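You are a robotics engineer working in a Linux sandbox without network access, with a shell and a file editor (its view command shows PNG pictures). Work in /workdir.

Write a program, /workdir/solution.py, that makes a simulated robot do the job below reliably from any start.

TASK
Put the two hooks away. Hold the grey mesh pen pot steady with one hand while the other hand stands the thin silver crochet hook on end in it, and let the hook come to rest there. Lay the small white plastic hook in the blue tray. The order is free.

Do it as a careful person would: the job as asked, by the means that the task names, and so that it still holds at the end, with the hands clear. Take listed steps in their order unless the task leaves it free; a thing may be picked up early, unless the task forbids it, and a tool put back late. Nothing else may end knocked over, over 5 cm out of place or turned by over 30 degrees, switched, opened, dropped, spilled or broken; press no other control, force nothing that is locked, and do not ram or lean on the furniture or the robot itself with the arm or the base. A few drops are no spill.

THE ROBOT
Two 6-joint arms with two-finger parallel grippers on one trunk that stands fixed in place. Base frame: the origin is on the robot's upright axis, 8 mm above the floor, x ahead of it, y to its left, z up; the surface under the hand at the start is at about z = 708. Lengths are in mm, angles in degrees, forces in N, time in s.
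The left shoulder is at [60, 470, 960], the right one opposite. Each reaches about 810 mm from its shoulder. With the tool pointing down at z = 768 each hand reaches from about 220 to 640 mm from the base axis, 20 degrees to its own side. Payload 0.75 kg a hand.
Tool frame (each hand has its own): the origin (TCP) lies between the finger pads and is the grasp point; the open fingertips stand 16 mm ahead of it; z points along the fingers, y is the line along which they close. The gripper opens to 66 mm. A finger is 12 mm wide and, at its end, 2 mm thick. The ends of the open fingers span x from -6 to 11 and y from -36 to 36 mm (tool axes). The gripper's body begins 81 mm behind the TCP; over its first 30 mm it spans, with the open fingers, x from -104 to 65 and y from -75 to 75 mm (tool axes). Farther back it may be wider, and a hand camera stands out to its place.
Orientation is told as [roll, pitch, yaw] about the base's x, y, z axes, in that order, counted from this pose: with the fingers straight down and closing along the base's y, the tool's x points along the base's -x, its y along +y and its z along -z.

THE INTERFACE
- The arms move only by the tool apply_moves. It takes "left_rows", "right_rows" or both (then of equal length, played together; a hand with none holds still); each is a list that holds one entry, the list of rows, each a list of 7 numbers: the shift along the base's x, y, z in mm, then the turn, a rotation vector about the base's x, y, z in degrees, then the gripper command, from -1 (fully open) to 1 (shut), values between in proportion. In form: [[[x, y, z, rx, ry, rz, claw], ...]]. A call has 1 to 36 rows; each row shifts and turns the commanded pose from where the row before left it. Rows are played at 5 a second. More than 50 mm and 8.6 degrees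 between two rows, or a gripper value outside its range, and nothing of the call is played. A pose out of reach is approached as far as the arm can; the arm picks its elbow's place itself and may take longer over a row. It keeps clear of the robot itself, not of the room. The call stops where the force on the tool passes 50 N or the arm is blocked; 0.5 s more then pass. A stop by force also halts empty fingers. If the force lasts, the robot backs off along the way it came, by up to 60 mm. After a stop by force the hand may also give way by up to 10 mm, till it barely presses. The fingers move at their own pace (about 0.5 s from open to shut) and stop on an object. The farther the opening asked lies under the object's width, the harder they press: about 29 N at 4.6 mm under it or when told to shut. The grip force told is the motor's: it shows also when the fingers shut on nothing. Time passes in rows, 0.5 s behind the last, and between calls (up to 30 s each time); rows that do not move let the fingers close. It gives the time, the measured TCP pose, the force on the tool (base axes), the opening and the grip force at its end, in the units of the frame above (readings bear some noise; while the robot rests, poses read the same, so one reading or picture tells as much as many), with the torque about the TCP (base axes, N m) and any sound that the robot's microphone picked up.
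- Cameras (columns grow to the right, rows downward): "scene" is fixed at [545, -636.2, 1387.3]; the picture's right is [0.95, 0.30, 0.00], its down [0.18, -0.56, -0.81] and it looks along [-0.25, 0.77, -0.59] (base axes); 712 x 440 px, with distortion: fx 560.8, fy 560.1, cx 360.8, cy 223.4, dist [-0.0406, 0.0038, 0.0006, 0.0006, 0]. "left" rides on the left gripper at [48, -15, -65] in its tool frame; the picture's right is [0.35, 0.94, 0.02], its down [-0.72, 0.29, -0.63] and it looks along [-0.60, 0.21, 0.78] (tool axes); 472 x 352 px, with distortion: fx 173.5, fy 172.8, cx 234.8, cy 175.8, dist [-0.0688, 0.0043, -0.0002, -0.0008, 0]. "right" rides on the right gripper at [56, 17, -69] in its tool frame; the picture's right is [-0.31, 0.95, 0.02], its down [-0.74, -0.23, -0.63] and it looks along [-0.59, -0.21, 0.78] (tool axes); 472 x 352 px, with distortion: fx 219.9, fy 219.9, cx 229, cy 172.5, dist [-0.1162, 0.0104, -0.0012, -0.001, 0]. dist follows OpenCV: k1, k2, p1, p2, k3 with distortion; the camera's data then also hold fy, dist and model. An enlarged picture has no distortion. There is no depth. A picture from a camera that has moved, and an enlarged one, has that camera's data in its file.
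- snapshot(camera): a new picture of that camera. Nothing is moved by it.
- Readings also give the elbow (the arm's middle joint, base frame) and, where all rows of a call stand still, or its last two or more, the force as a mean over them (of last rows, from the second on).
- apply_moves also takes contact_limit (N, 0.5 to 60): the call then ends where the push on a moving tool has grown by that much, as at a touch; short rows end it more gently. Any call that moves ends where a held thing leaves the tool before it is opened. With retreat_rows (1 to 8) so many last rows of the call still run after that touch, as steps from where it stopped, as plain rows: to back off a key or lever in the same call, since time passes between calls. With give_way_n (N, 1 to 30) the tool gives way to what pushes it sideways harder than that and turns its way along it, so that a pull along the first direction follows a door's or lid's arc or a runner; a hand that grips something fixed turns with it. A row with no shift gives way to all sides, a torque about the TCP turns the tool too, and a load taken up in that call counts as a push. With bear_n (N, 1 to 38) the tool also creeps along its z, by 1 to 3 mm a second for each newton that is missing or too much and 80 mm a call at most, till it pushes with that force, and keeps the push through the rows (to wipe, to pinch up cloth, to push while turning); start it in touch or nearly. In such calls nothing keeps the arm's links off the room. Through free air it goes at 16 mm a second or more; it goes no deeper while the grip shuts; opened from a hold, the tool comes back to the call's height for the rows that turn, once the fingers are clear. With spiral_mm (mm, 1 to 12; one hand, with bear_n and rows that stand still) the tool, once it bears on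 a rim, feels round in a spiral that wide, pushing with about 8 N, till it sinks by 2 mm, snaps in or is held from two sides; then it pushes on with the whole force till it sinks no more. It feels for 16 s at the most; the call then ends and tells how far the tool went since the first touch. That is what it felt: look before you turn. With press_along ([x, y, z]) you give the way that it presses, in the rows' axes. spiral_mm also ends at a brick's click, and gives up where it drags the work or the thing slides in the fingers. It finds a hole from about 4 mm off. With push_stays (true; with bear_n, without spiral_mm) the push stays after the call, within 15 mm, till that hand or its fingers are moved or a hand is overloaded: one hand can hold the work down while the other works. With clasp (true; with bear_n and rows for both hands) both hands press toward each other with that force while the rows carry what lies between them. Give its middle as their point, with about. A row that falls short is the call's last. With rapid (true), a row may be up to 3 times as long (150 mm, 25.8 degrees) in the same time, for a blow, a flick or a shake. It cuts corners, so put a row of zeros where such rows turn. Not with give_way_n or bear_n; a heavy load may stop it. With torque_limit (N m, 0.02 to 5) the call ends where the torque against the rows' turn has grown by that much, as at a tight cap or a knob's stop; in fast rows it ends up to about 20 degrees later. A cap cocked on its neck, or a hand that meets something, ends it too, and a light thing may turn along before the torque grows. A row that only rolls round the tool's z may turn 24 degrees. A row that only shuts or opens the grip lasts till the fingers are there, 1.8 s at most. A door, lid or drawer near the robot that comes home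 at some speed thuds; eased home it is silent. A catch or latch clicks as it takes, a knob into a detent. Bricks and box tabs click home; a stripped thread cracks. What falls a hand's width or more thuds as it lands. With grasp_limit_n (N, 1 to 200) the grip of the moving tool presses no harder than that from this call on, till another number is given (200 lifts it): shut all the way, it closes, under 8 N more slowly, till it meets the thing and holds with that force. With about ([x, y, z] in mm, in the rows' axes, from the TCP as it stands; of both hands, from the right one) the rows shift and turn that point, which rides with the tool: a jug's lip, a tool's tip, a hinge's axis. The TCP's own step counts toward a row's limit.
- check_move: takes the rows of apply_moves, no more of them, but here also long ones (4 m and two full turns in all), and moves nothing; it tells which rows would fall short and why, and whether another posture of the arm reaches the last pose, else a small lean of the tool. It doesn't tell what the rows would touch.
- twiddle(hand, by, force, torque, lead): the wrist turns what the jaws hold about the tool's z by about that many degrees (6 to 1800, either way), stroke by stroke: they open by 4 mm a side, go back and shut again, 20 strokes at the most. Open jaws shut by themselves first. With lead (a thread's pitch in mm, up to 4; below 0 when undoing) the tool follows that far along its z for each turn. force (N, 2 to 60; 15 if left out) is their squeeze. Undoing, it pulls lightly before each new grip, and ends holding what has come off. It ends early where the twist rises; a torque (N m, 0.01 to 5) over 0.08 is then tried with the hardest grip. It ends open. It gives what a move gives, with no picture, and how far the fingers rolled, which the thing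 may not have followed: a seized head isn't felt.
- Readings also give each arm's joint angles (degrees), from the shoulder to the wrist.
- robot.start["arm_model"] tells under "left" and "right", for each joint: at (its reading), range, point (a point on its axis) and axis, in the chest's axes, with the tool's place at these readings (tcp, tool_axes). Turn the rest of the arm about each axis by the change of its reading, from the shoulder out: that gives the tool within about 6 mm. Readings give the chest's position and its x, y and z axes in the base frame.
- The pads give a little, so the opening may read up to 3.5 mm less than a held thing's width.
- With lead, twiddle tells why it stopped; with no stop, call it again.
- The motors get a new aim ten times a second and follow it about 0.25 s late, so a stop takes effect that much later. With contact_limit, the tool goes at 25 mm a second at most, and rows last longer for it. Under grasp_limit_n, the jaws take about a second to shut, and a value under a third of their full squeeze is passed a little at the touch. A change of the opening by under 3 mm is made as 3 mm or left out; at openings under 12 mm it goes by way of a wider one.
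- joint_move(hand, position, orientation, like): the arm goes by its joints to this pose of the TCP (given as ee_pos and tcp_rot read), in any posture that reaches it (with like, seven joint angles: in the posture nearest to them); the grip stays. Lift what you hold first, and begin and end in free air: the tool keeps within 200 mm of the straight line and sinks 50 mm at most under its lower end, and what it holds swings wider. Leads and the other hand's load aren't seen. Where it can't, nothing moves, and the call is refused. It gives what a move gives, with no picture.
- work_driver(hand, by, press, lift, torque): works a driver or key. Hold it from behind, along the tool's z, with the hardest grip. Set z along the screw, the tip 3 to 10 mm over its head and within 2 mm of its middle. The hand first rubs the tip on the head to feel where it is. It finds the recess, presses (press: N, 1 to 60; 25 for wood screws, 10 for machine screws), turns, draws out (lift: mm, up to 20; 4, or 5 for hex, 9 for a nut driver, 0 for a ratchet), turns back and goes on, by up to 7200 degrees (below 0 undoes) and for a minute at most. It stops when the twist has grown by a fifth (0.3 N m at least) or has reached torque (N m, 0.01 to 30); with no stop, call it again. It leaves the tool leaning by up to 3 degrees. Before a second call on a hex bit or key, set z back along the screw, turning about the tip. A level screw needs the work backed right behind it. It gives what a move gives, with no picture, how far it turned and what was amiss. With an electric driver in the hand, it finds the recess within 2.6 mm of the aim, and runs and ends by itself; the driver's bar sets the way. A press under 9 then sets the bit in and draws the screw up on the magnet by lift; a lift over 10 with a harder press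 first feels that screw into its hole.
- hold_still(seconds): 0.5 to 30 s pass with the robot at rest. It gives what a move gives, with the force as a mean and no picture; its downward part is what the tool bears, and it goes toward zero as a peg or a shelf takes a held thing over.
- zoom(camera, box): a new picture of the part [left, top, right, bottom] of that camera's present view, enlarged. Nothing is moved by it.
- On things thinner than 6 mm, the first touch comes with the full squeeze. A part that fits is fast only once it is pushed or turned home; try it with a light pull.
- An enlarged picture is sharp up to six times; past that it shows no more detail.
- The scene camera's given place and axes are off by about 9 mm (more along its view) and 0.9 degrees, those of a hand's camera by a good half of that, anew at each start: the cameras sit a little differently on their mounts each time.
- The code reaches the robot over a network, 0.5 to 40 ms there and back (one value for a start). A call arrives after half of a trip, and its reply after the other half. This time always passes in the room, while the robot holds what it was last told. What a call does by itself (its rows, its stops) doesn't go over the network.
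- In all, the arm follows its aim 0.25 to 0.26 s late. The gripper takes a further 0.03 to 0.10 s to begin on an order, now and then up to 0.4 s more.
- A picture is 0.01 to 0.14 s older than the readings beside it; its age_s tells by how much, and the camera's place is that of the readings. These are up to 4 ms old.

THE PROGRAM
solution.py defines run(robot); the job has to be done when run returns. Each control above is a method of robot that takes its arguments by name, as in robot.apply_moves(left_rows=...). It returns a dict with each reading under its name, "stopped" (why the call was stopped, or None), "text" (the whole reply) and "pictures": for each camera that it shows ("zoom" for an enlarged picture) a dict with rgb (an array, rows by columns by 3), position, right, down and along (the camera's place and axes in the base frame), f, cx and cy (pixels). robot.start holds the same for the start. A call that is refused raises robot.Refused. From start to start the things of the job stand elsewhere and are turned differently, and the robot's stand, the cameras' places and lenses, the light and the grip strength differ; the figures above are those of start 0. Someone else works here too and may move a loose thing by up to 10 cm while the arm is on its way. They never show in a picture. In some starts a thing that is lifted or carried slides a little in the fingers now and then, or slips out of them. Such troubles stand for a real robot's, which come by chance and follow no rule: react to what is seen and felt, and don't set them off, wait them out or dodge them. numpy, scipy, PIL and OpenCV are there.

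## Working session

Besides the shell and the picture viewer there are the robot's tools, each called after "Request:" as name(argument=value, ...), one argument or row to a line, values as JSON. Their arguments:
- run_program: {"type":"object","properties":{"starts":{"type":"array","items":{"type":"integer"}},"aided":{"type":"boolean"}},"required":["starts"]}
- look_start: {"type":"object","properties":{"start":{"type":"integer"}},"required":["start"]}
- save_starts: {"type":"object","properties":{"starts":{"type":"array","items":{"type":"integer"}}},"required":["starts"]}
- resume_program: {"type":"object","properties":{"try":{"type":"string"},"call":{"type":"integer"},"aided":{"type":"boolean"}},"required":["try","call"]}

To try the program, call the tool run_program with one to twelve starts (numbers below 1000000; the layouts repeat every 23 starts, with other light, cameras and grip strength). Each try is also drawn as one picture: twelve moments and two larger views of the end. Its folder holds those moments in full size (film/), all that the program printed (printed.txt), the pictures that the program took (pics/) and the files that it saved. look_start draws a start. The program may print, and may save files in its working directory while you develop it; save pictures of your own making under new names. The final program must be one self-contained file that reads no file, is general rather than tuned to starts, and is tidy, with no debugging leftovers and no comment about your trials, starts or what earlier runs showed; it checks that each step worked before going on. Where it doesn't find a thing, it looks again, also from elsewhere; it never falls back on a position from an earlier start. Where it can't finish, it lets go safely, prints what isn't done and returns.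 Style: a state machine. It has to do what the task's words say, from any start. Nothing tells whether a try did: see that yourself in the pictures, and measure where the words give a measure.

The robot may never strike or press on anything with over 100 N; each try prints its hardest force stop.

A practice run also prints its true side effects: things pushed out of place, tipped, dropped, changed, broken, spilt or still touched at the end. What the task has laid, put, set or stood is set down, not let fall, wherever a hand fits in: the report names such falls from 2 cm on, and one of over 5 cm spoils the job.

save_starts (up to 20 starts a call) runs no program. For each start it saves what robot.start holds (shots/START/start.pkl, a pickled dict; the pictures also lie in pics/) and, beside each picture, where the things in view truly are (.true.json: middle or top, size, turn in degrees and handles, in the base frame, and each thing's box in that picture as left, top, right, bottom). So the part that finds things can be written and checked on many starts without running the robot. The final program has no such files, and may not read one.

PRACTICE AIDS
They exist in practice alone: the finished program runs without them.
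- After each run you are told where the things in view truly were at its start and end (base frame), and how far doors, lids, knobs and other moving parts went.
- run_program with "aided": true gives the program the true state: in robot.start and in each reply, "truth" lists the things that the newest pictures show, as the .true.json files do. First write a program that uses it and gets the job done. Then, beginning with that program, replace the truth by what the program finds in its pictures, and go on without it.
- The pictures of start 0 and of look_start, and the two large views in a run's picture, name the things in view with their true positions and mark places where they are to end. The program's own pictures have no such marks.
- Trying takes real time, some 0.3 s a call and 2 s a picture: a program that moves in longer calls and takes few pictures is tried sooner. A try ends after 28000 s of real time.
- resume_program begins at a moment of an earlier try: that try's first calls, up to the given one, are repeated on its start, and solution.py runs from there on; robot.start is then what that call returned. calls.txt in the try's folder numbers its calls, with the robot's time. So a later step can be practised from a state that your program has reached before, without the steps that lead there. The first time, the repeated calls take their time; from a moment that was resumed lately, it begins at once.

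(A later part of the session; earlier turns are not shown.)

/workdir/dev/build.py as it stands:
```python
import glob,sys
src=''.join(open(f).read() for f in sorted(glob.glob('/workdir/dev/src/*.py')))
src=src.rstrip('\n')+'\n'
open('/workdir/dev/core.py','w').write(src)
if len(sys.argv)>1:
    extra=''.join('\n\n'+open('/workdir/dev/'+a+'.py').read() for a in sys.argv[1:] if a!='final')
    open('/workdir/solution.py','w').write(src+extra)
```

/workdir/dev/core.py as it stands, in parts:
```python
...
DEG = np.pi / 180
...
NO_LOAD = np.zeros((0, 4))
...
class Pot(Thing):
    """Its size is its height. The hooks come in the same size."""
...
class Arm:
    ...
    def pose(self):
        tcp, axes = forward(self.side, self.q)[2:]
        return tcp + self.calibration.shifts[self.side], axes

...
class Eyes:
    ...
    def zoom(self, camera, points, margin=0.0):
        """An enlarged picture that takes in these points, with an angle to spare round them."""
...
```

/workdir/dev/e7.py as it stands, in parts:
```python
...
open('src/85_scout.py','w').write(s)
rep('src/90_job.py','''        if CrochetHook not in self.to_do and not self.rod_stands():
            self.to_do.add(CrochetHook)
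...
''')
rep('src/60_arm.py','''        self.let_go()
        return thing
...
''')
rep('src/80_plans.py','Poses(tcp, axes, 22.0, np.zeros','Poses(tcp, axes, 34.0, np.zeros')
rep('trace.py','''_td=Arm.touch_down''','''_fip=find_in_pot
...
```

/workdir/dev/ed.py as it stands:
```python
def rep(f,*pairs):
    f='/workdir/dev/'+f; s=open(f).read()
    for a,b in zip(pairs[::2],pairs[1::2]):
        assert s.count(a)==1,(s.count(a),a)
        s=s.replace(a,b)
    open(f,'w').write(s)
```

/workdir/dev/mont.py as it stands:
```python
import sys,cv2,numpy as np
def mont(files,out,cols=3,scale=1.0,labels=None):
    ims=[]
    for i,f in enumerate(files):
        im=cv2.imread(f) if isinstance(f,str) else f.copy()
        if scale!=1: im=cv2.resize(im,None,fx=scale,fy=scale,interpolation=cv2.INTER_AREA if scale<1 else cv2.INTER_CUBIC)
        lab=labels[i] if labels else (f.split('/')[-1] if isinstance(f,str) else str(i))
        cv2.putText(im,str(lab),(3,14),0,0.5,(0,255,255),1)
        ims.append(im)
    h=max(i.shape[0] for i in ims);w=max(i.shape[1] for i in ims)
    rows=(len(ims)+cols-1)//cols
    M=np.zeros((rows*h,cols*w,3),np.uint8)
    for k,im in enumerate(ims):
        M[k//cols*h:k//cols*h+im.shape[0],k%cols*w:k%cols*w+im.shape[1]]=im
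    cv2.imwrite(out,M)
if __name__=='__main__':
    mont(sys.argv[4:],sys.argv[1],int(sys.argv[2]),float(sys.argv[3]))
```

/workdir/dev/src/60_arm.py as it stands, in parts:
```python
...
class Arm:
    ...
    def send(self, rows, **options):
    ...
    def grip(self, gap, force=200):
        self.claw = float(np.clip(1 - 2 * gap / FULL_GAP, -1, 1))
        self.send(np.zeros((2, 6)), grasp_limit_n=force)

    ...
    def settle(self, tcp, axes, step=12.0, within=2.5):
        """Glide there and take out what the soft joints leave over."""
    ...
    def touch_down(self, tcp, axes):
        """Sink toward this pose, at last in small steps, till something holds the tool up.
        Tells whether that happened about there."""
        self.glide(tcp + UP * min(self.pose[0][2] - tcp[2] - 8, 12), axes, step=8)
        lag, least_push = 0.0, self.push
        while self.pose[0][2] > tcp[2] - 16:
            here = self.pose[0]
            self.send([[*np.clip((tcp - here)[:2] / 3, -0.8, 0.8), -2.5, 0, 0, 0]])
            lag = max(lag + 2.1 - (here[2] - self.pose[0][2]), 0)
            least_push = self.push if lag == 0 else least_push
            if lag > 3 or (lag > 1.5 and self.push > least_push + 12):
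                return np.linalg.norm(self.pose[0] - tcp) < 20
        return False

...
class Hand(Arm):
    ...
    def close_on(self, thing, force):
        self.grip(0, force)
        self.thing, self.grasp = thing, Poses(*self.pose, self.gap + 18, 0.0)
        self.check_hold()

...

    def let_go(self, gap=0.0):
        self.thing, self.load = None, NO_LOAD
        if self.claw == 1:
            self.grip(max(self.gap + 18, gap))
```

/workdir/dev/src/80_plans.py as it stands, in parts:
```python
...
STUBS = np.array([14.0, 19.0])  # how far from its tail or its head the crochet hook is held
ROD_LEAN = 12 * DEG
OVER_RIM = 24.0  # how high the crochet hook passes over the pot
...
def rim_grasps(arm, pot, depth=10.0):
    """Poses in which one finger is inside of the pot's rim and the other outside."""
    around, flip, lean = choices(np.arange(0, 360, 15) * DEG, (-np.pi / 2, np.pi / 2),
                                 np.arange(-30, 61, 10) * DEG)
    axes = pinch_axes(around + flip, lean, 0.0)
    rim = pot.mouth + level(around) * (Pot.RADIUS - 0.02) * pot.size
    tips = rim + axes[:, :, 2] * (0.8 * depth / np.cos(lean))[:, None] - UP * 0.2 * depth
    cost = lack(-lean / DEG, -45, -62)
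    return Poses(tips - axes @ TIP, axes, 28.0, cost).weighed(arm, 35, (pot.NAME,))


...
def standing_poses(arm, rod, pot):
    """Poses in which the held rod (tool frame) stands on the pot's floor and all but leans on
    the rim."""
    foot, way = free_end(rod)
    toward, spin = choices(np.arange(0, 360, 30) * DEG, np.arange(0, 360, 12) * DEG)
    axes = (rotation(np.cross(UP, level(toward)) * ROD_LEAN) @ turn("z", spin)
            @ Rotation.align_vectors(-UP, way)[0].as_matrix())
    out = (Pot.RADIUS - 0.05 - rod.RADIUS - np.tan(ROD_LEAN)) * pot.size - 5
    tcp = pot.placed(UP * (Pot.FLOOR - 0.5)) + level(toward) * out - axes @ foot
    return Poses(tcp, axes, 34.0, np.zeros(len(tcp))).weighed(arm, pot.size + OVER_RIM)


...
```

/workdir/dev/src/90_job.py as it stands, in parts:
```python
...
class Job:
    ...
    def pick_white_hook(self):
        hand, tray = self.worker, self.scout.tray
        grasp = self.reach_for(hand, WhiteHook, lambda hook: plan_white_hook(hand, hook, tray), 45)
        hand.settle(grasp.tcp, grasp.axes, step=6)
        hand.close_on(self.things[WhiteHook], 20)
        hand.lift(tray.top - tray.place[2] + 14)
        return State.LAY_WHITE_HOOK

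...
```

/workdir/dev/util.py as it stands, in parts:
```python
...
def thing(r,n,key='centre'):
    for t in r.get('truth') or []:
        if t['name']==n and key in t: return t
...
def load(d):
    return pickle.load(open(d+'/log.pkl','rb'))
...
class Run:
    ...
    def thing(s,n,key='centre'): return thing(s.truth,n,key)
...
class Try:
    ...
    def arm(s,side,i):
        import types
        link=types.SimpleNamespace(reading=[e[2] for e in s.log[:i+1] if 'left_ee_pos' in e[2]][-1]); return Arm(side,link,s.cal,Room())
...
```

Request:
resume_program(
  try="015_start16",
  call=140,
  aided=true,
)

```text
start 16: the program ran to its end; ended at 227 s after 3 calls; force stops 0; side effects: crochet hook is still touched; pot is still touched; picture: runs/021_start16/film.png
truly, at the start (base frame, mm): pen pot middle [356.0, 51.0, 780.0], turned -81.0 degrees; crochet hook middle [314.0, 427.0, 732.0], turned -177.0 degrees; pot top [356.0, 51.0, 734.0], turned -81.0 degrees; white printed hook middle [225.0, 303.0, 745.0], turned 92.0 degrees; blue parts tray top [362.0, 259.0, 733.0], turned -179.0 degrees; press heater switch middle [484.0, 16.0, 762.0], turned to -12.0 degrees (shut -12.0, open 12.0); plate cleaner bottle trigger middle [484.0, 538.0, 902.0], turned to -0.0 degrees (shut 0.0, open 20.0); press handle middle [545.0, -63.0, 866.0], slid to -0.0 (shut 0.0, open 43.0); press cord middle [517.0, 103.0, 749.0]; blue parts tray middle [362.0, 259.0, 743.0], turned -89.0 degrees; blue mounting block middle [429.0, -153.0, 739.0], turned 10.0 degrees; press plug middle [514.0, 201.0, 770.0], turned -3.0 degrees; insert press middle [537.0, -44.0, 832.0], turned -3.0 degrees; plate cleaner bottle middle [458.0, 552.0, 837.0], turned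 152.0 degrees; dryer start key middle [479.0, -211.0, 770.0], slid to -0.0 (shut 0.0, open 1.0); kitchen scale tare button middle [493.0, 312.0, 748.0], slid to -0.0 (shut 0.0, open 2.0)
truly, at the end (base frame, mm): pen pot middle [358.0, 47.0, 780.0], turned -81.0 degrees; crochet hook middle [368.0, 64.0, 798.0], turned -178.0 degrees; pot top [358.0, 47.0, 734.0], turned -81.0 degrees; white printed hook middle [363.0, 258.0, 749.0], turned 32.0 degrees; blue parts tray top [362.0, 259.0, 733.0], turned -179.0 degrees; press heater switch middle [484.0, 16.0, 762.0], turned to -12.0 degrees (shut -12.0, open 12.0); press cord middle [517.0, 103.0, 749.0]; press plug middle [514.0, 201.0, 770.0], turned -3.0 degrees; brass insert middle [429.0, -153.0, 751.0], slid to 0.0 (shut 0.0, open 5.0); blue mounting block middle [429.0, -153.0, 739.0], turned 10.0 degrees; press handle middle [545.0, -63.0, 866.0], slid to -0.0 (shut 0.0, open 43.0); insert press middle [537.0, -44.0, 832.0], turned -3.0 degrees; blue parts tray middle [362.0, 259.0, 743.0], turned -89.0 degrees; dryer start key middle [479.0, -211.0, 770.0], slid to -0.0 (shut 0.0, open 1.0); kitchen scale tare button middle [493.0, 312.0, 748.0], slid to -0.0 (shut 0.0, open 2.0); spool dryer middle [558.0, -284.0, 766.0], turned -3.0 degrees
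truly, parts that move: press heater switch turns from -12 (shut) to 12 (open) degrees: -12 at the start, -12 to -12 on the way, -12 at the end; plate cleaner bottle trigger turns from 0 (shut) to 20 (open) degrees: -0 at the start, -0 to -0 on the way, -0 at the end; press handle slides from 0 (shut) to 43 (open) mm: -0 at the start, -0 to -0 on the way, -0 at the end; dryer start key slides from 0 (shut) to 1 (open) mm: -0 at the start, -0 to -0 on the way, -0 at the end; kitchen scale tare button slides from 0 (shut) to 2 (open) mm: -0 at the start, -0 to -0 on the way, -0 at the end; dryer lid turns from 0 (shut) to 100 (open) degrees: -0 at the start, -0 to -0 on the way, -0 at the end; brass insert slides from 0 (shut) to 5 (open) mm: 0 at the start, 0 to 0 on the way, 0 at the end
start [20. 15. 16.] 175.0 3.5 33.1 None
slack [20. 16. 16.] 176.0 4.2 3.4 None
open [10. 17. 18.] -178.0 34.2 0.0 None
wait [10. 17. 18.] -178.0 34.2 0.1 None
```

```bash
cd /workdir/dev && python3 - <<'E' | sed 's/  */ /g; s/\. / /g; s/\.\]/]/g'
from util import *
for name in('017_start48','014_start10','013_start5'):
    r=Try(name); i0=[i for i,t,k in r.notes if t=='peek above'][-1]; i=[j for j in range(i0,len(r.log)) if r.log[j][2].get('left_finger_gap',0)>10][0]; print(name)
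    for j in range(i,i+10):
        e=r.log[j]; t=thing(e[2],'crochet hook'); p=thing(e[2],'pen pot')
        if t and p: print(j,[k[0]+str(len(v[0])) for k,v in e[1].items() if 'rows' in k],np.array(t['centre'])-p['centre'],np.array(p['centre']),p['tilt'],e[2].get('right_finger_gap'),r.arm('right',j).pose[0].round())
E
```

```text
017_start48
147 ['l2'] [-25 8 14] [ 413 -109 869] 0 4.7 [441 -82 921]
148 [] [-25 8 14] [ 413 -109 869] 0 4.7 [441 -82 921]
149 ['l8'] [-25 8 14] [ 413 -109 869] 0 4.7 [441 -82 921]
150 [] [-25 8 14] [ 413 -109 869] 0 4.7 [441 -82 921]
151 ['l28'] [-25 8 14] [ 413 -109 869] 0 4.7 [441 -82 921]
152 ['l2'] [-25 8 14] [ 413 -109 869] 0 4.7 [441 -82 921]
153 ['r2'] [-2 -1 5] [ 407 -114 869] 0 22.7 [441 -82 921]
154 ['r6'] [-1 -1 5] [ 407 -114 869] 0 22.7 [442 -81 973]
155 ['r18'] [-1 -1 5] [ 407 -114 869] 0 22.7 [ 181 -326 1026]
156 ['r2'] [-1 -1 5] [ 407 -114 869] 0 66.1 [ 181 -326 1026]
014_start10
190 ['l2'] [ -9 -15 13] [ 357 -119 850] 0 2.9 [380 -86 900]
191 [] [ -9 -15 13] [ 357 -119 850] 0 2.9 [380 -86 900]
192 ['l9'] [ 1 -2 5] [ 357 -119 850] 0 2.9 [380 -86 900]
193 [] [ 0 -1 5] [ 357 -119 850] 0 2.9 [380 -86 900]
194 ['l36'] [ 0 -1 5] [ 357 -119 850] 0 2.9 [380 -86 900]
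195 ['l2'] [ 0 -1 5] [ 357 -119 850] 0 2.9 [380 -86 900]
196 ['r2'] [ 0 -1 5] [ 357 -119 850] 0 20.9 [380 -86 900]
197 ['r6'] [ 0 -1 5] [ 357 -119 850] 0 20.9 [382 -85 935]
198 ['l1'] [ 0 -1 5] [ 357 -119 850] 0 20.9 [382 -85 935]
199 ['r18'] [ 0 -1 5] [ 357 -119 850] 0 20.9 [ 180 -325 1012]
013_start5
144 ['l2'] [21 15 14] [360 -47 833] 0 4.2 [337 -71 881]
145 [] [21 15 14] [360 -47 833] 0 4.2 [337 -71 881]
146 ['l9'] [ 2 22 12] [360 -47 833] 0 4.2 [337 -71 881]
147 [] [ 2 22 12] [360 -47 833] 0 4.2 [337 -71 881]
148 ['l24'] [ 2 22 12] [360 -47 833] 0 4.2 [337 -71 881]
149 ['l2'] [ 2 22 12] [360 -47 833] 0 4.2 [337 -71 881]
150 ['r2'] [ 2 22 12] [360 -47 833] 0 22.4 [337 -71 881]
151 ['r6'] [ 2 22 12] [360 -47 833] 0 22.4 [337 -70 918]
152 ['r20'] [ 2 22 12] [360 -47 833] 0 22.4 [ 183 -326 987]
153 ['r2'] [ 2 22 12] [360 -47 833] 0 65.9 [ 182 -326 987]
```

```bash
cd /workdir/dev && cat > x2.py <<'E'
import numpy as np
def run(robot):
    def show(tag,r):
        T={t['name']:t for t in r.get('truth') or [] if 'centre' in t}
        if 'crochet hook' in T and 'pen pot' in T: print(tag,np.array(T['crochet hook']['centre'])-T['pen pot']['centre'],T['crochet hook']['yaw'],T['crochet hook']['size'],r['left_finger_gap'],r['left_gripper_force'],r['stopped'])
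    def mv(claw,n=2,**k): return robot.apply_moves(left_rows=[[[0,0,0,0,0,0,claw]]*n],**k)
    def pics():
        robot.zoom(camera='left',box=[126,100,346,264]); robot.snapshot(camera='right')
    show('start',robot.start); pics()
    for g in(13,22,34,50):
        show(g,mv(1-2*g/66,3))
        if g in(13,34): pics()
    show('wait',mv(1-2*g/66,30)); pics()
E
cp x2.py ../solution.py
```

```text
(no output)
```

Request:
resume_program(
  try="015_start16",
  call=140,
  aided=true,
)

```text
start 16: the program ran to its end; ended at 231 s after 13 calls; force stops 0; side effects: pot is still touched; picture: runs/022_start16/film.png
truly, at the start (base frame, mm): pen pot middle [356.0, 51.0, 780.0], turned -81.0 degrees; crochet hook middle [314.0, 427.0, 732.0], turned -177.0 degrees; pot top [356.0, 51.0, 734.0], turned -81.0 degrees; white printed hook middle [225.0, 303.0, 745.0], turned 92.0 degrees; blue parts tray top [362.0, 259.0, 733.0], turned -179.0 degrees; press heater switch middle [484.0, 16.0, 762.0], turned to -12.0 degrees (shut -12.0, open 12.0); plate cleaner bottle trigger middle [484.0, 538.0, 902.0], turned to -0.0 degrees (shut 0.0, open 20.0); press handle middle [545.0, -63.0, 866.0], slid to -0.0 (shut 0.0, open 43.0); press cord middle [517.0, 103.0, 749.0]; blue parts tray middle [362.0, 259.0, 743.0], turned -89.0 degrees; blue mounting block middle [429.0, -153.0, 739.0], turned 10.0 degrees; press plug middle [514.0, 201.0, 770.0], turned -3.0 degrees; insert press middle [537.0, -44.0, 832.0], turned -3.0 degrees; plate cleaner bottle middle [458.0, 552.0, 837.0], turned 152.0 degrees; dryer start key middle [479.0, -211.0, 770.0], slid to -0.0 (shut 0.0, open 1.0); kitchen scale tare button middle [493.0, 312.0, 748.0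], slid to -0.0 (shut 0.0, open 2.0)
truly, at the end (base frame, mm): pen pot middle [358.0, 47.0, 780.0], turned -81.0 degrees; crochet hook middle [380.0, 63.0, 796.0], turned 177.0 degrees; white printed hook middle [363.0, 258.0, 749.0], turned 32.0 degrees; blue parts tray top [362.0, 259.0, 733.0], turned -179.0 degrees; press heater switch middle [484.0, 16.0, 762.0], turned to -12.0 degrees (shut -12.0, open 12.0); press cord middle [517.0, 103.0, 749.0]; press plug middle [514.0, 201.0, 770.0], turned -3.0 degrees; brass insert middle [429.0, -153.0, 751.0], slid to 0.0 (shut 0.0, open 5.0); blue mounting block middle [429.0, -153.0, 739.0], turned 10.0 degrees; press handle middle [545.0, -63.0, 866.0], slid to -0.0 (shut 0.0, open 43.0); insert press middle [537.0, -44.0, 832.0], turned -3.0 degrees; blue parts tray middle [362.0, 259.0, 743.0], turned -89.0 degrees; dryer start key middle [479.0, -211.0, 770.0], slid to -0.0 (shut 0.0, open 1.0); kitchen scale tare button middle [493.0, 312.0, 748.0], slid to -0.0 (shut 0.0, open 2.0); dryer cord middle [657.0, -25.0, 739.0]; purple mounting block middle [640.0, -144.0, 739.0], turned -3.0 degrees
truly, parts that move: press heater switch turns from -12 (shut) to 12 (open) degrees: -12 at the start, -12 to -12 on the way, -12 at the end; plate cleaner bottle trigger turns from 0 (shut) to 20 (open) degrees: -0 at the start, -0 to -0 on the way, -0 at the end; press handle slides from 0 (shut) to 43 (open) mm: -0 at the start, -0 to -0 on the way, -0 at the end; dryer start key slides from 0 (shut) to 1 (open) mm: -0 at the start, -0 to -0 on the way, -0 at the end; kitchen scale tare button slides from 0 (shut) to 2 (open) mm: -0 at the start, -0 to -0 on the way, -0 at the end; brass insert slides from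 0 (shut) to 5 (open) mm: 0 at the start, 0 to 0 on the way, 0 at the end
start [20. 15. 16.] 175.0 [66.0, 112.0, 5.0] 3.5 33.1 None
13 [22. 16. 16.] 177.0 [66.0, 112.0, 5.0] 13.5 0.1 None
22 [22. 16. 16.] 177.0 [66.0, 112.0, 5.0] 21.5 0.1 None
34 [22. 16. 16.] 177.0 [66.0, 112.0, 5.0] 33.5 0.1 None
50 [22. 16. 16.] 177.0 [66.0, 112.0, 5.0] 49.5 0.1 None
wait [22. 16. 16.] 177.0 [66.0, 112.0, 5.0] 49.5 0.0 None
```

```bash
cd /workdir/dev && python3 - <<'E'
from util import *
fs=[f for f in sorted(glob.glob('/workdir/runs/022_start16/pics/*.png')) if '/000_' not in f][-8:]; print([os.path.basename(f) for f in fs])
mont([cv2.resize(cv2.imread(f),(420,313)) for f in fs[0::2]+fs[1::2]],'../tmp/a.png',4)
E
```

```text
['167_zoom.png', '168_right.png', '170_zoom.png', '171_right.png', '174_zoom.png', '175_right.png', '179_zoom.png', '180_right.png']
```

View /workdir/tmp/a.png

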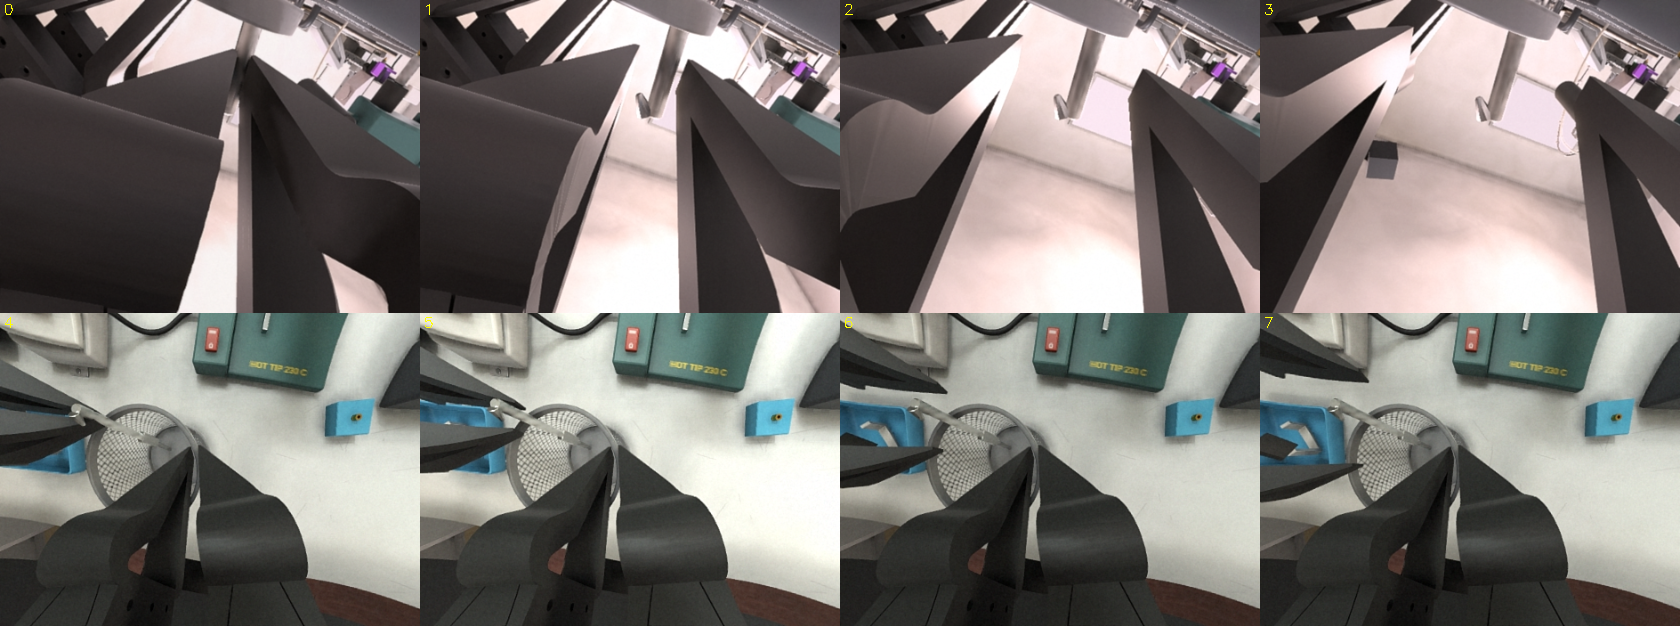

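```bash
cd /workdir/dev && sed -i "s/^    def pics():/    def pics():\n        return/" x2.py && cp x2.py ../solution.py
```

```text
(no output)
```

Request:
resume_program(
  try="017_start46",
  call=143,
  aided=true,
)

```text
start 46: the program ran to its end; ended at 243 s after 5 calls; force stops 0; side effects: pot is still touched; picture: runs/023_start46/film.png
truly, at the start (base frame, mm): pen pot middle [298.0, -66.0, 758.0], turned -126.0 degrees; crochet hook middle [622.0, 141.0, 710.0], turned -93.0 degrees; pot top [298.0, -66.0, 712.0], turned -126.0 degrees; white printed hook middle [523.0, 180.0, 723.0], turned 51.0 degrees; blue parts tray top [450.0, 9.0, 710.0], turned 156.0 degrees; blue parts tray middle [450.0, 9.0, 720.0], turned -114.0 degrees; press handle middle [461.0, -350.0, 842.0], slid to -0.0 (shut 0.0, open 42.0); press heater switch middle [462.0, -252.0, 739.0], turned to -12.0 degrees (shut -12.0, open 12.0); kitchen scale tare button middle [651.0, 12.0, 726.0], slid to -0.0 (shut 0.0, open 2.0); press plug middle [598.0, -127.0, 747.0], turned -41.0 degrees; press cord middle [541.0, -205.0, 726.0]
truly, at the end (base frame, mm): pen pot middle [294.0, -67.0, 758.0], turned -123.0 degrees; crochet hook middle [310.0, -48.0, 771.0], turned -46.0 degrees; pot top [294.0, -67.0, 712.0], turned -123.0 degrees; white printed hook middle [454.0, 6.0, 727.0], turned 51.0 degrees; blue parts tray top [450.0, 9.0, 710.0], turned 156.0 degrees; blue parts tray middle [450.0, 9.0, 720.0], turned -114.0 degrees; press heater switch middle [462.0, -252.0, 739.0], turned to -12.0 degrees (shut -12.0, open 12.0); press cord middle [541.0, -205.0, 726.0]; blue mounting block middle [346.0, -375.0, 717.0], turned -41.0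 degrees; press plug middle [598.0, -127.0, 747.0], turned -41.0 degrees; press handle middle [461.0, -350.0, 842.0], slid to -0.0 (shut 0.0, open 42.0); insert press middle [466.0, -330.0, 809.0], turned -41.0 degrees; dryer start key middle [319.0, -423.0, 747.0], slid to -0.0 (shut 0.0, open 1.0); kitchen scale tare button middle [651.0, 12.0, 726.0], slid to -0.0 (shut 0.0, open 2.0); dryer plug middle [662.0, -182.0, 747.0], turned -41.0 degrees; spool dryer middle [335.0, -528.0, 743.0], turned -41.0 degrees
truly, parts that move: press handle slides from 0 (shut) to 42 (open) mm: -0 at the start, -0 to -0 on the way, -0 at the end; press heater switch turns from -12 (shut) to 12 (open) degrees: -12 at the start, -12 to -12 on the way, -12 at the end; kitchen scale tare button slides from 0 (shut) to 2 (open) mm: -0 at the start, -0 to -0 on the way, -0 at the end; dryer start key slides from 0 (shut) to 1 (open) mm: -0 at the start, -0 to -0 on the way, -0 at the end
start [16. 14. 15.] -26.0 [66.0, 112.0, 5.0] 3.9 23.6 None
13 [16. 19. 13.] -43.0 [66.0, 112.0, 5.0] 12.9 0.0 None
22 [16. 19. 13.] -46.0 [66.0, 112.0, 5.0] 21.8 0.0 None
34 [16. 19. 13.] -46.0 [66.0, 112.0, 5.0] 33.9 0.1 None
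50 [16. 19. 13.] -46.0 [66.0, 112.0, 5.0] 49.9 0.0 None
wait [16. 19. 13.] -46.0 [66.0, 112.0, 5.0] 49.9 0.1 None
```

Request:
resume_program(
  try="015_start11",
  call=151,
  aided=true,
)

```text
start 11: the program ran to its end; ended at 238 s after 5 calls; force stops 0; side effects: pot is still touched; picture: runs/024_start11/film.png
truly, at the start (base frame, mm): pen pot middle [501.0, 23.0, 833.0], turned -105.0 degrees; crochet hook middle [520.0, 278.0, 787.0], turned -150.0 degrees; pot top [501.0, 23.0, 789.0], turned -105.0 degrees; white printed hook middle [405.0, 188.0, 799.0], turned -31.0 degrees; blue parts tray top [525.0, 125.0, 788.0], turned -97.0 degrees; blue parts tray middle [525.0, 125.0, 798.0], turned -7.0 degrees; press heater switch middle [615.0, -111.0, 819.0], turned to -12.0 degrees (shut -12.0, open 12.0); press plug middle [656.0, 86.0, 828.0], turned -5.0 degrees; press cord middle [655.0, -20.0, 805.0]; press handle middle [677.0, -199.0, 931.0], slid to -0.0 (shut 0.0, open 46.0); kitchen scale tare button middle [626.0, 222.0, 804.0], slid to -0.0 (shut 0.0, open 2.0); insert press middle [669.0, -178.0, 895.0], turned -5.0 degrees; plate cleaner bottle trigger middle [674.0, 472.0, 969.0], turned to -0.0 degrees (shut 0.0, open 20.0); blue mounting block middle [591.0, -294.0, 795.0], turned -5.0 degrees; plate cleaner bottle middle [643.0, 476.0, 900.0], turned 173.0 degrees
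truly, at the end (base frame, mm): pen pot middle [505.0, 20.0, 833.0], turned -111.0 degrees; crochet hook middle [506.0, 19.0, 838.0], turned 66.0 degrees; pot top [505.0, 20.0, 789.0], turned -111.0 degrees; white printed hook middle [524.0, 123.0, 803.0], turned -32.0 degrees; blue parts tray top [525.0, 125.0, 788.0], turned -97.0 degrees; blue parts tray middle [525.0, 125.0, 798.0], turned -7.0 degrees; press plug middle [656.0, 86.0, 828.0], turned -5.0 degrees; press heater switch middle [615.0, -111.0, 819.0], turned to -12.0 degrees (shut -12.0, open 12.0); press cord middle [655.0, -20.0, 805.0]; kitchen scale tare button middle [626.0, 222.0, 804.0], slid to -0.0 (shut 0.0, open 2.0); dryer plug middle [748.0, 78.0, 828.0], turned -5.0 degrees; insert press middle [669.0, -178.0, 895.0], turned -5.0 degrees; press handle middle [677.0, -199.0, 931.0], slid to -0.0 (shut 0.0, open 46.0); blue mounting block middle [591.0, -294.0, 795.0], turned -5.0 degrees; kitchen scale middle [719.0, 270.0, 794.0], turned -95.0 degrees; dryer cord middle [798.0, -163.0, 795.0]
truly, parts that move: press heater switch turns from -12 (shut) to 12 (open) degrees: -12 at the start, -12 to -12 on the way, -12 at the end; press handle slides from 0 (shut) to 46 (open) mm: -0 at the start, -0 to -0 on the way, -0 at the end; kitchen scale tare button slides from 0 (shut) to 2 (open) mm: -0 at the start, -0 to -0 on the way, -0 at the end; plate cleaner bottle trigger turns from 0 (shut) to 20 (open) degrees: -0 at the start, -0 to -0 on the way, -0 at the end
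start [11.  0. 15.] 4.0 [64.0, 108.0, 5.0] 3.5 32.8 None
13 [14. -1. 15.] 4.0 [64.0, 108.0, 5.0] 13.6 0.1 None
22 [ 0. -4.  5.] 68.0 [64.0, 108.0, 5.0] 21.5 0.1 None
34 [ 0. -4.  5.] 68.0 [64.0, 108.0, 5.0] 33.6 0.0 None
50 [ 0. -4.  5.] 68.0 [64.0, 108.0, 5.0] 49.6 0.1 None
wait [ 1. -1.  5.] 66.0 [64.0, 108.0, 5.0] 49.6 0.1 None
```

```bash
cd /workdir/dev && python3 - <<'E'
from ed import rep
rep('src/60_arm.py',
'''        lag, least_push = 0.0, self.push
''','''        lag, pushes = 0.0, []
''',
'''            here = self.pose[0]
            self.send([[*np.clip''','''            here = self.pose[0]
            pushes.append(self.push)
            self.send([[*np.clip''',
'''            least_push = self.push if lag == 0 else least_push
            if lag > 3 or (lag > 1.5 and self.push > least_push + 12):
                return''','''            pressing = self.push - np.median(pushes)
            if lag > 3 or (lag > 1 and pressing > 8):
                if pressing > 12:
                    self.send([[0, 0, (pressing - 8) / 5, 0, 0, 0]])
                return''',
'''    def let_go(self, gap=0.0):
        self.thing, self.load = None, NO_LOAD
        if self.claw == 1:
            self.grip(max(self.gap + 18, gap))
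''','''    def let_go(self, gap=0.0):
        """Open the shut fingers by stages, so that what they held settles gently."""
        self.thing, self.load = None, NO_LOAD
        if self.claw == 1:
            for opening in (self.gap + 9, self.gap + 14, max(self.gap + 19, gap)):
                self.grip(opening)
''')
rep('src/80_plans.py','ROD_LEAN = 12 * DEG','ROD_LEAN = 10 * DEG','* pot.size - 5\n','* pot.size - 4\n','(Pot.RADIUS - 0.02) * pot.size','(Pot.RADIUS - 0.04) * pot.size')
rep('src/90_job.py','''        hand.settle(grasp.tcp, grasp.axes, step=6)
        hand.close_on(self.things[Pot], 7)''','''        hand.settle(grasp.tcp, grasp.axes, step=6, within=1.5)
        hand.close_on(self.things[Pot], 7)''','''        hand.settle(grasp.tcp, grasp.axes, step=6)
        hand.close_on(self.things[Pot], 15)''','''        hand.settle(grasp.tcp, grasp.axes, step=6, within=1.5)
        hand.close_on(self.things[Pot], 15)''')
E
python3 build.py devlog trace
cat > t31.py <<'E'
from util import *
for d in sorted(glob.glob('/workdir/runs/'+sys.argv[1]+'_start*')):
    if not os.path.exists(d+'/log.pkl'): continue
    log,notes=load(d)
    for i,t,k in notes:
        if t=='close_on':
            kind=k['args'][0]['kind']; s='left' if 'left_rows' in log[i][1] else 'right'; nm={'Pot':'pen pot','CrochetHook':'crochet hook','WhiteHook':'white printed hook'}[kind]
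            for j in range(i+1,len(log)):
                e=log[j]
                if s+'_rows' in e[1] and e[1][s+'_rows'][0][-1][6]<1: break
                if e[2].get('stopped') or e[2].get(s+'_finger_gap',9)<1.5:
                    a=[thing(x[2],nm) for x in log[:i+1] if thing(x[2],nm)][-1]; b=[thing(x[2],nm) for x in log[j+1:] if thing(x[2],nm)]
                    print(d[-11:],kind,j-i,'dt %.1f'%(e[2]['time']-log[i][2]['time']),'hand',np.array(e[2][s+'_ee_pos'])-log[i][2][s+'_ee_pos'],'lands',b and np.array(b[0]['centre'])-a['centre'],str(e[2]['stopped'])[:18]); break
E
python3 t31.py '01[1-7]'
```

```text
Traceback (most recent call last):
  File "/workdir/dev/t31.py", line 7, in <module>
    kind=k['args'][0]['kind']; s='left' if 'left_rows' in log[i][1] else 'right'; nm={'Pot':'pen pot','CrochetHook':'crochet hook','WhiteHook':'white printed hook'}[kind]
         ~~~~~~~~~^^^
IndexError: list index out of range
```

```bash
cd /workdir/dev && python3 t31.py '01[2-7]'; grep -l "left the tool\|not in the fingers" ../runs/01[1-7]*/out.txt | tr '\n' ' '
```

```text
/012_start2 Pot 22 dt 29.5 hand [ 1.3 -1.8 -0.4] lands [ 1. -2.  0.] stopped in row 2 (
/012_start2 CrochetHook 3 dt 10.9 hand [ -56.  -503.6  221.6] lands [ -14. -393.   -2.] stopped in row 2 (
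/012_start2 Pot 1 dt 5.0 hand [37.1 22.7 -0.5] lands [35. 23.  1.] stopped in row 21 
/012_start4 Pot 17 dt 24.7 hand [ 0.  -0.2 -0.1] lands [0. 0. 0.] stopped in row 8 (
/012_start4 CrochetHook 2 dt 4.8 hand [ 28.3 -32.5 104.1] lands [  7. -25.   0.] stopped in row 8 (
015_start15 Pot 19 dt 19.2 hand [0.  0.2 0. ] lands [0. 0. 0.] stopped in row 5 (
015_start15 CrochetHook 1 dt 2.4 hand [ 0.8 -4.2 27.7] lands [ 14. -13.   0.] stopped in row 5 (
017_start49 Pot 19 dt 24.6 hand [-0.1  0.   0. ] lands [0. 0. 0.] stopped in row 9 (
017_start49 CrochetHook 2 dt 6.7 hand [ -23.1 -146.3   84.5] lands [  -2. -137.    0.] stopped in row 9 (
017_start54 Pot 20 dt 26.0 hand [0.  0.4 0.1] lands [0. 1. 0.] stopped in row 1 (
017_start54 CrochetHook 2 dt 5.0 hand [-3.5  1.4 28. ] lands [-13.   7.   0.] stopped in row 1 (
017_start54 Pot 17 dt 17.3 hand [ 0.2  0.1 -0.1] lands [0. 0. 0.] stopped in row 1 (
../runs/012_start0/out.txt ../runs/012_start2/out.txt ../runs/012_start4/out.txt ../runs/014_start22/out.txt ../runs/014_start8/out.txt ../runs/015_start15/out.txt ../runs/017_start49/out.txt ../runs/017_start54/out.txt 
```

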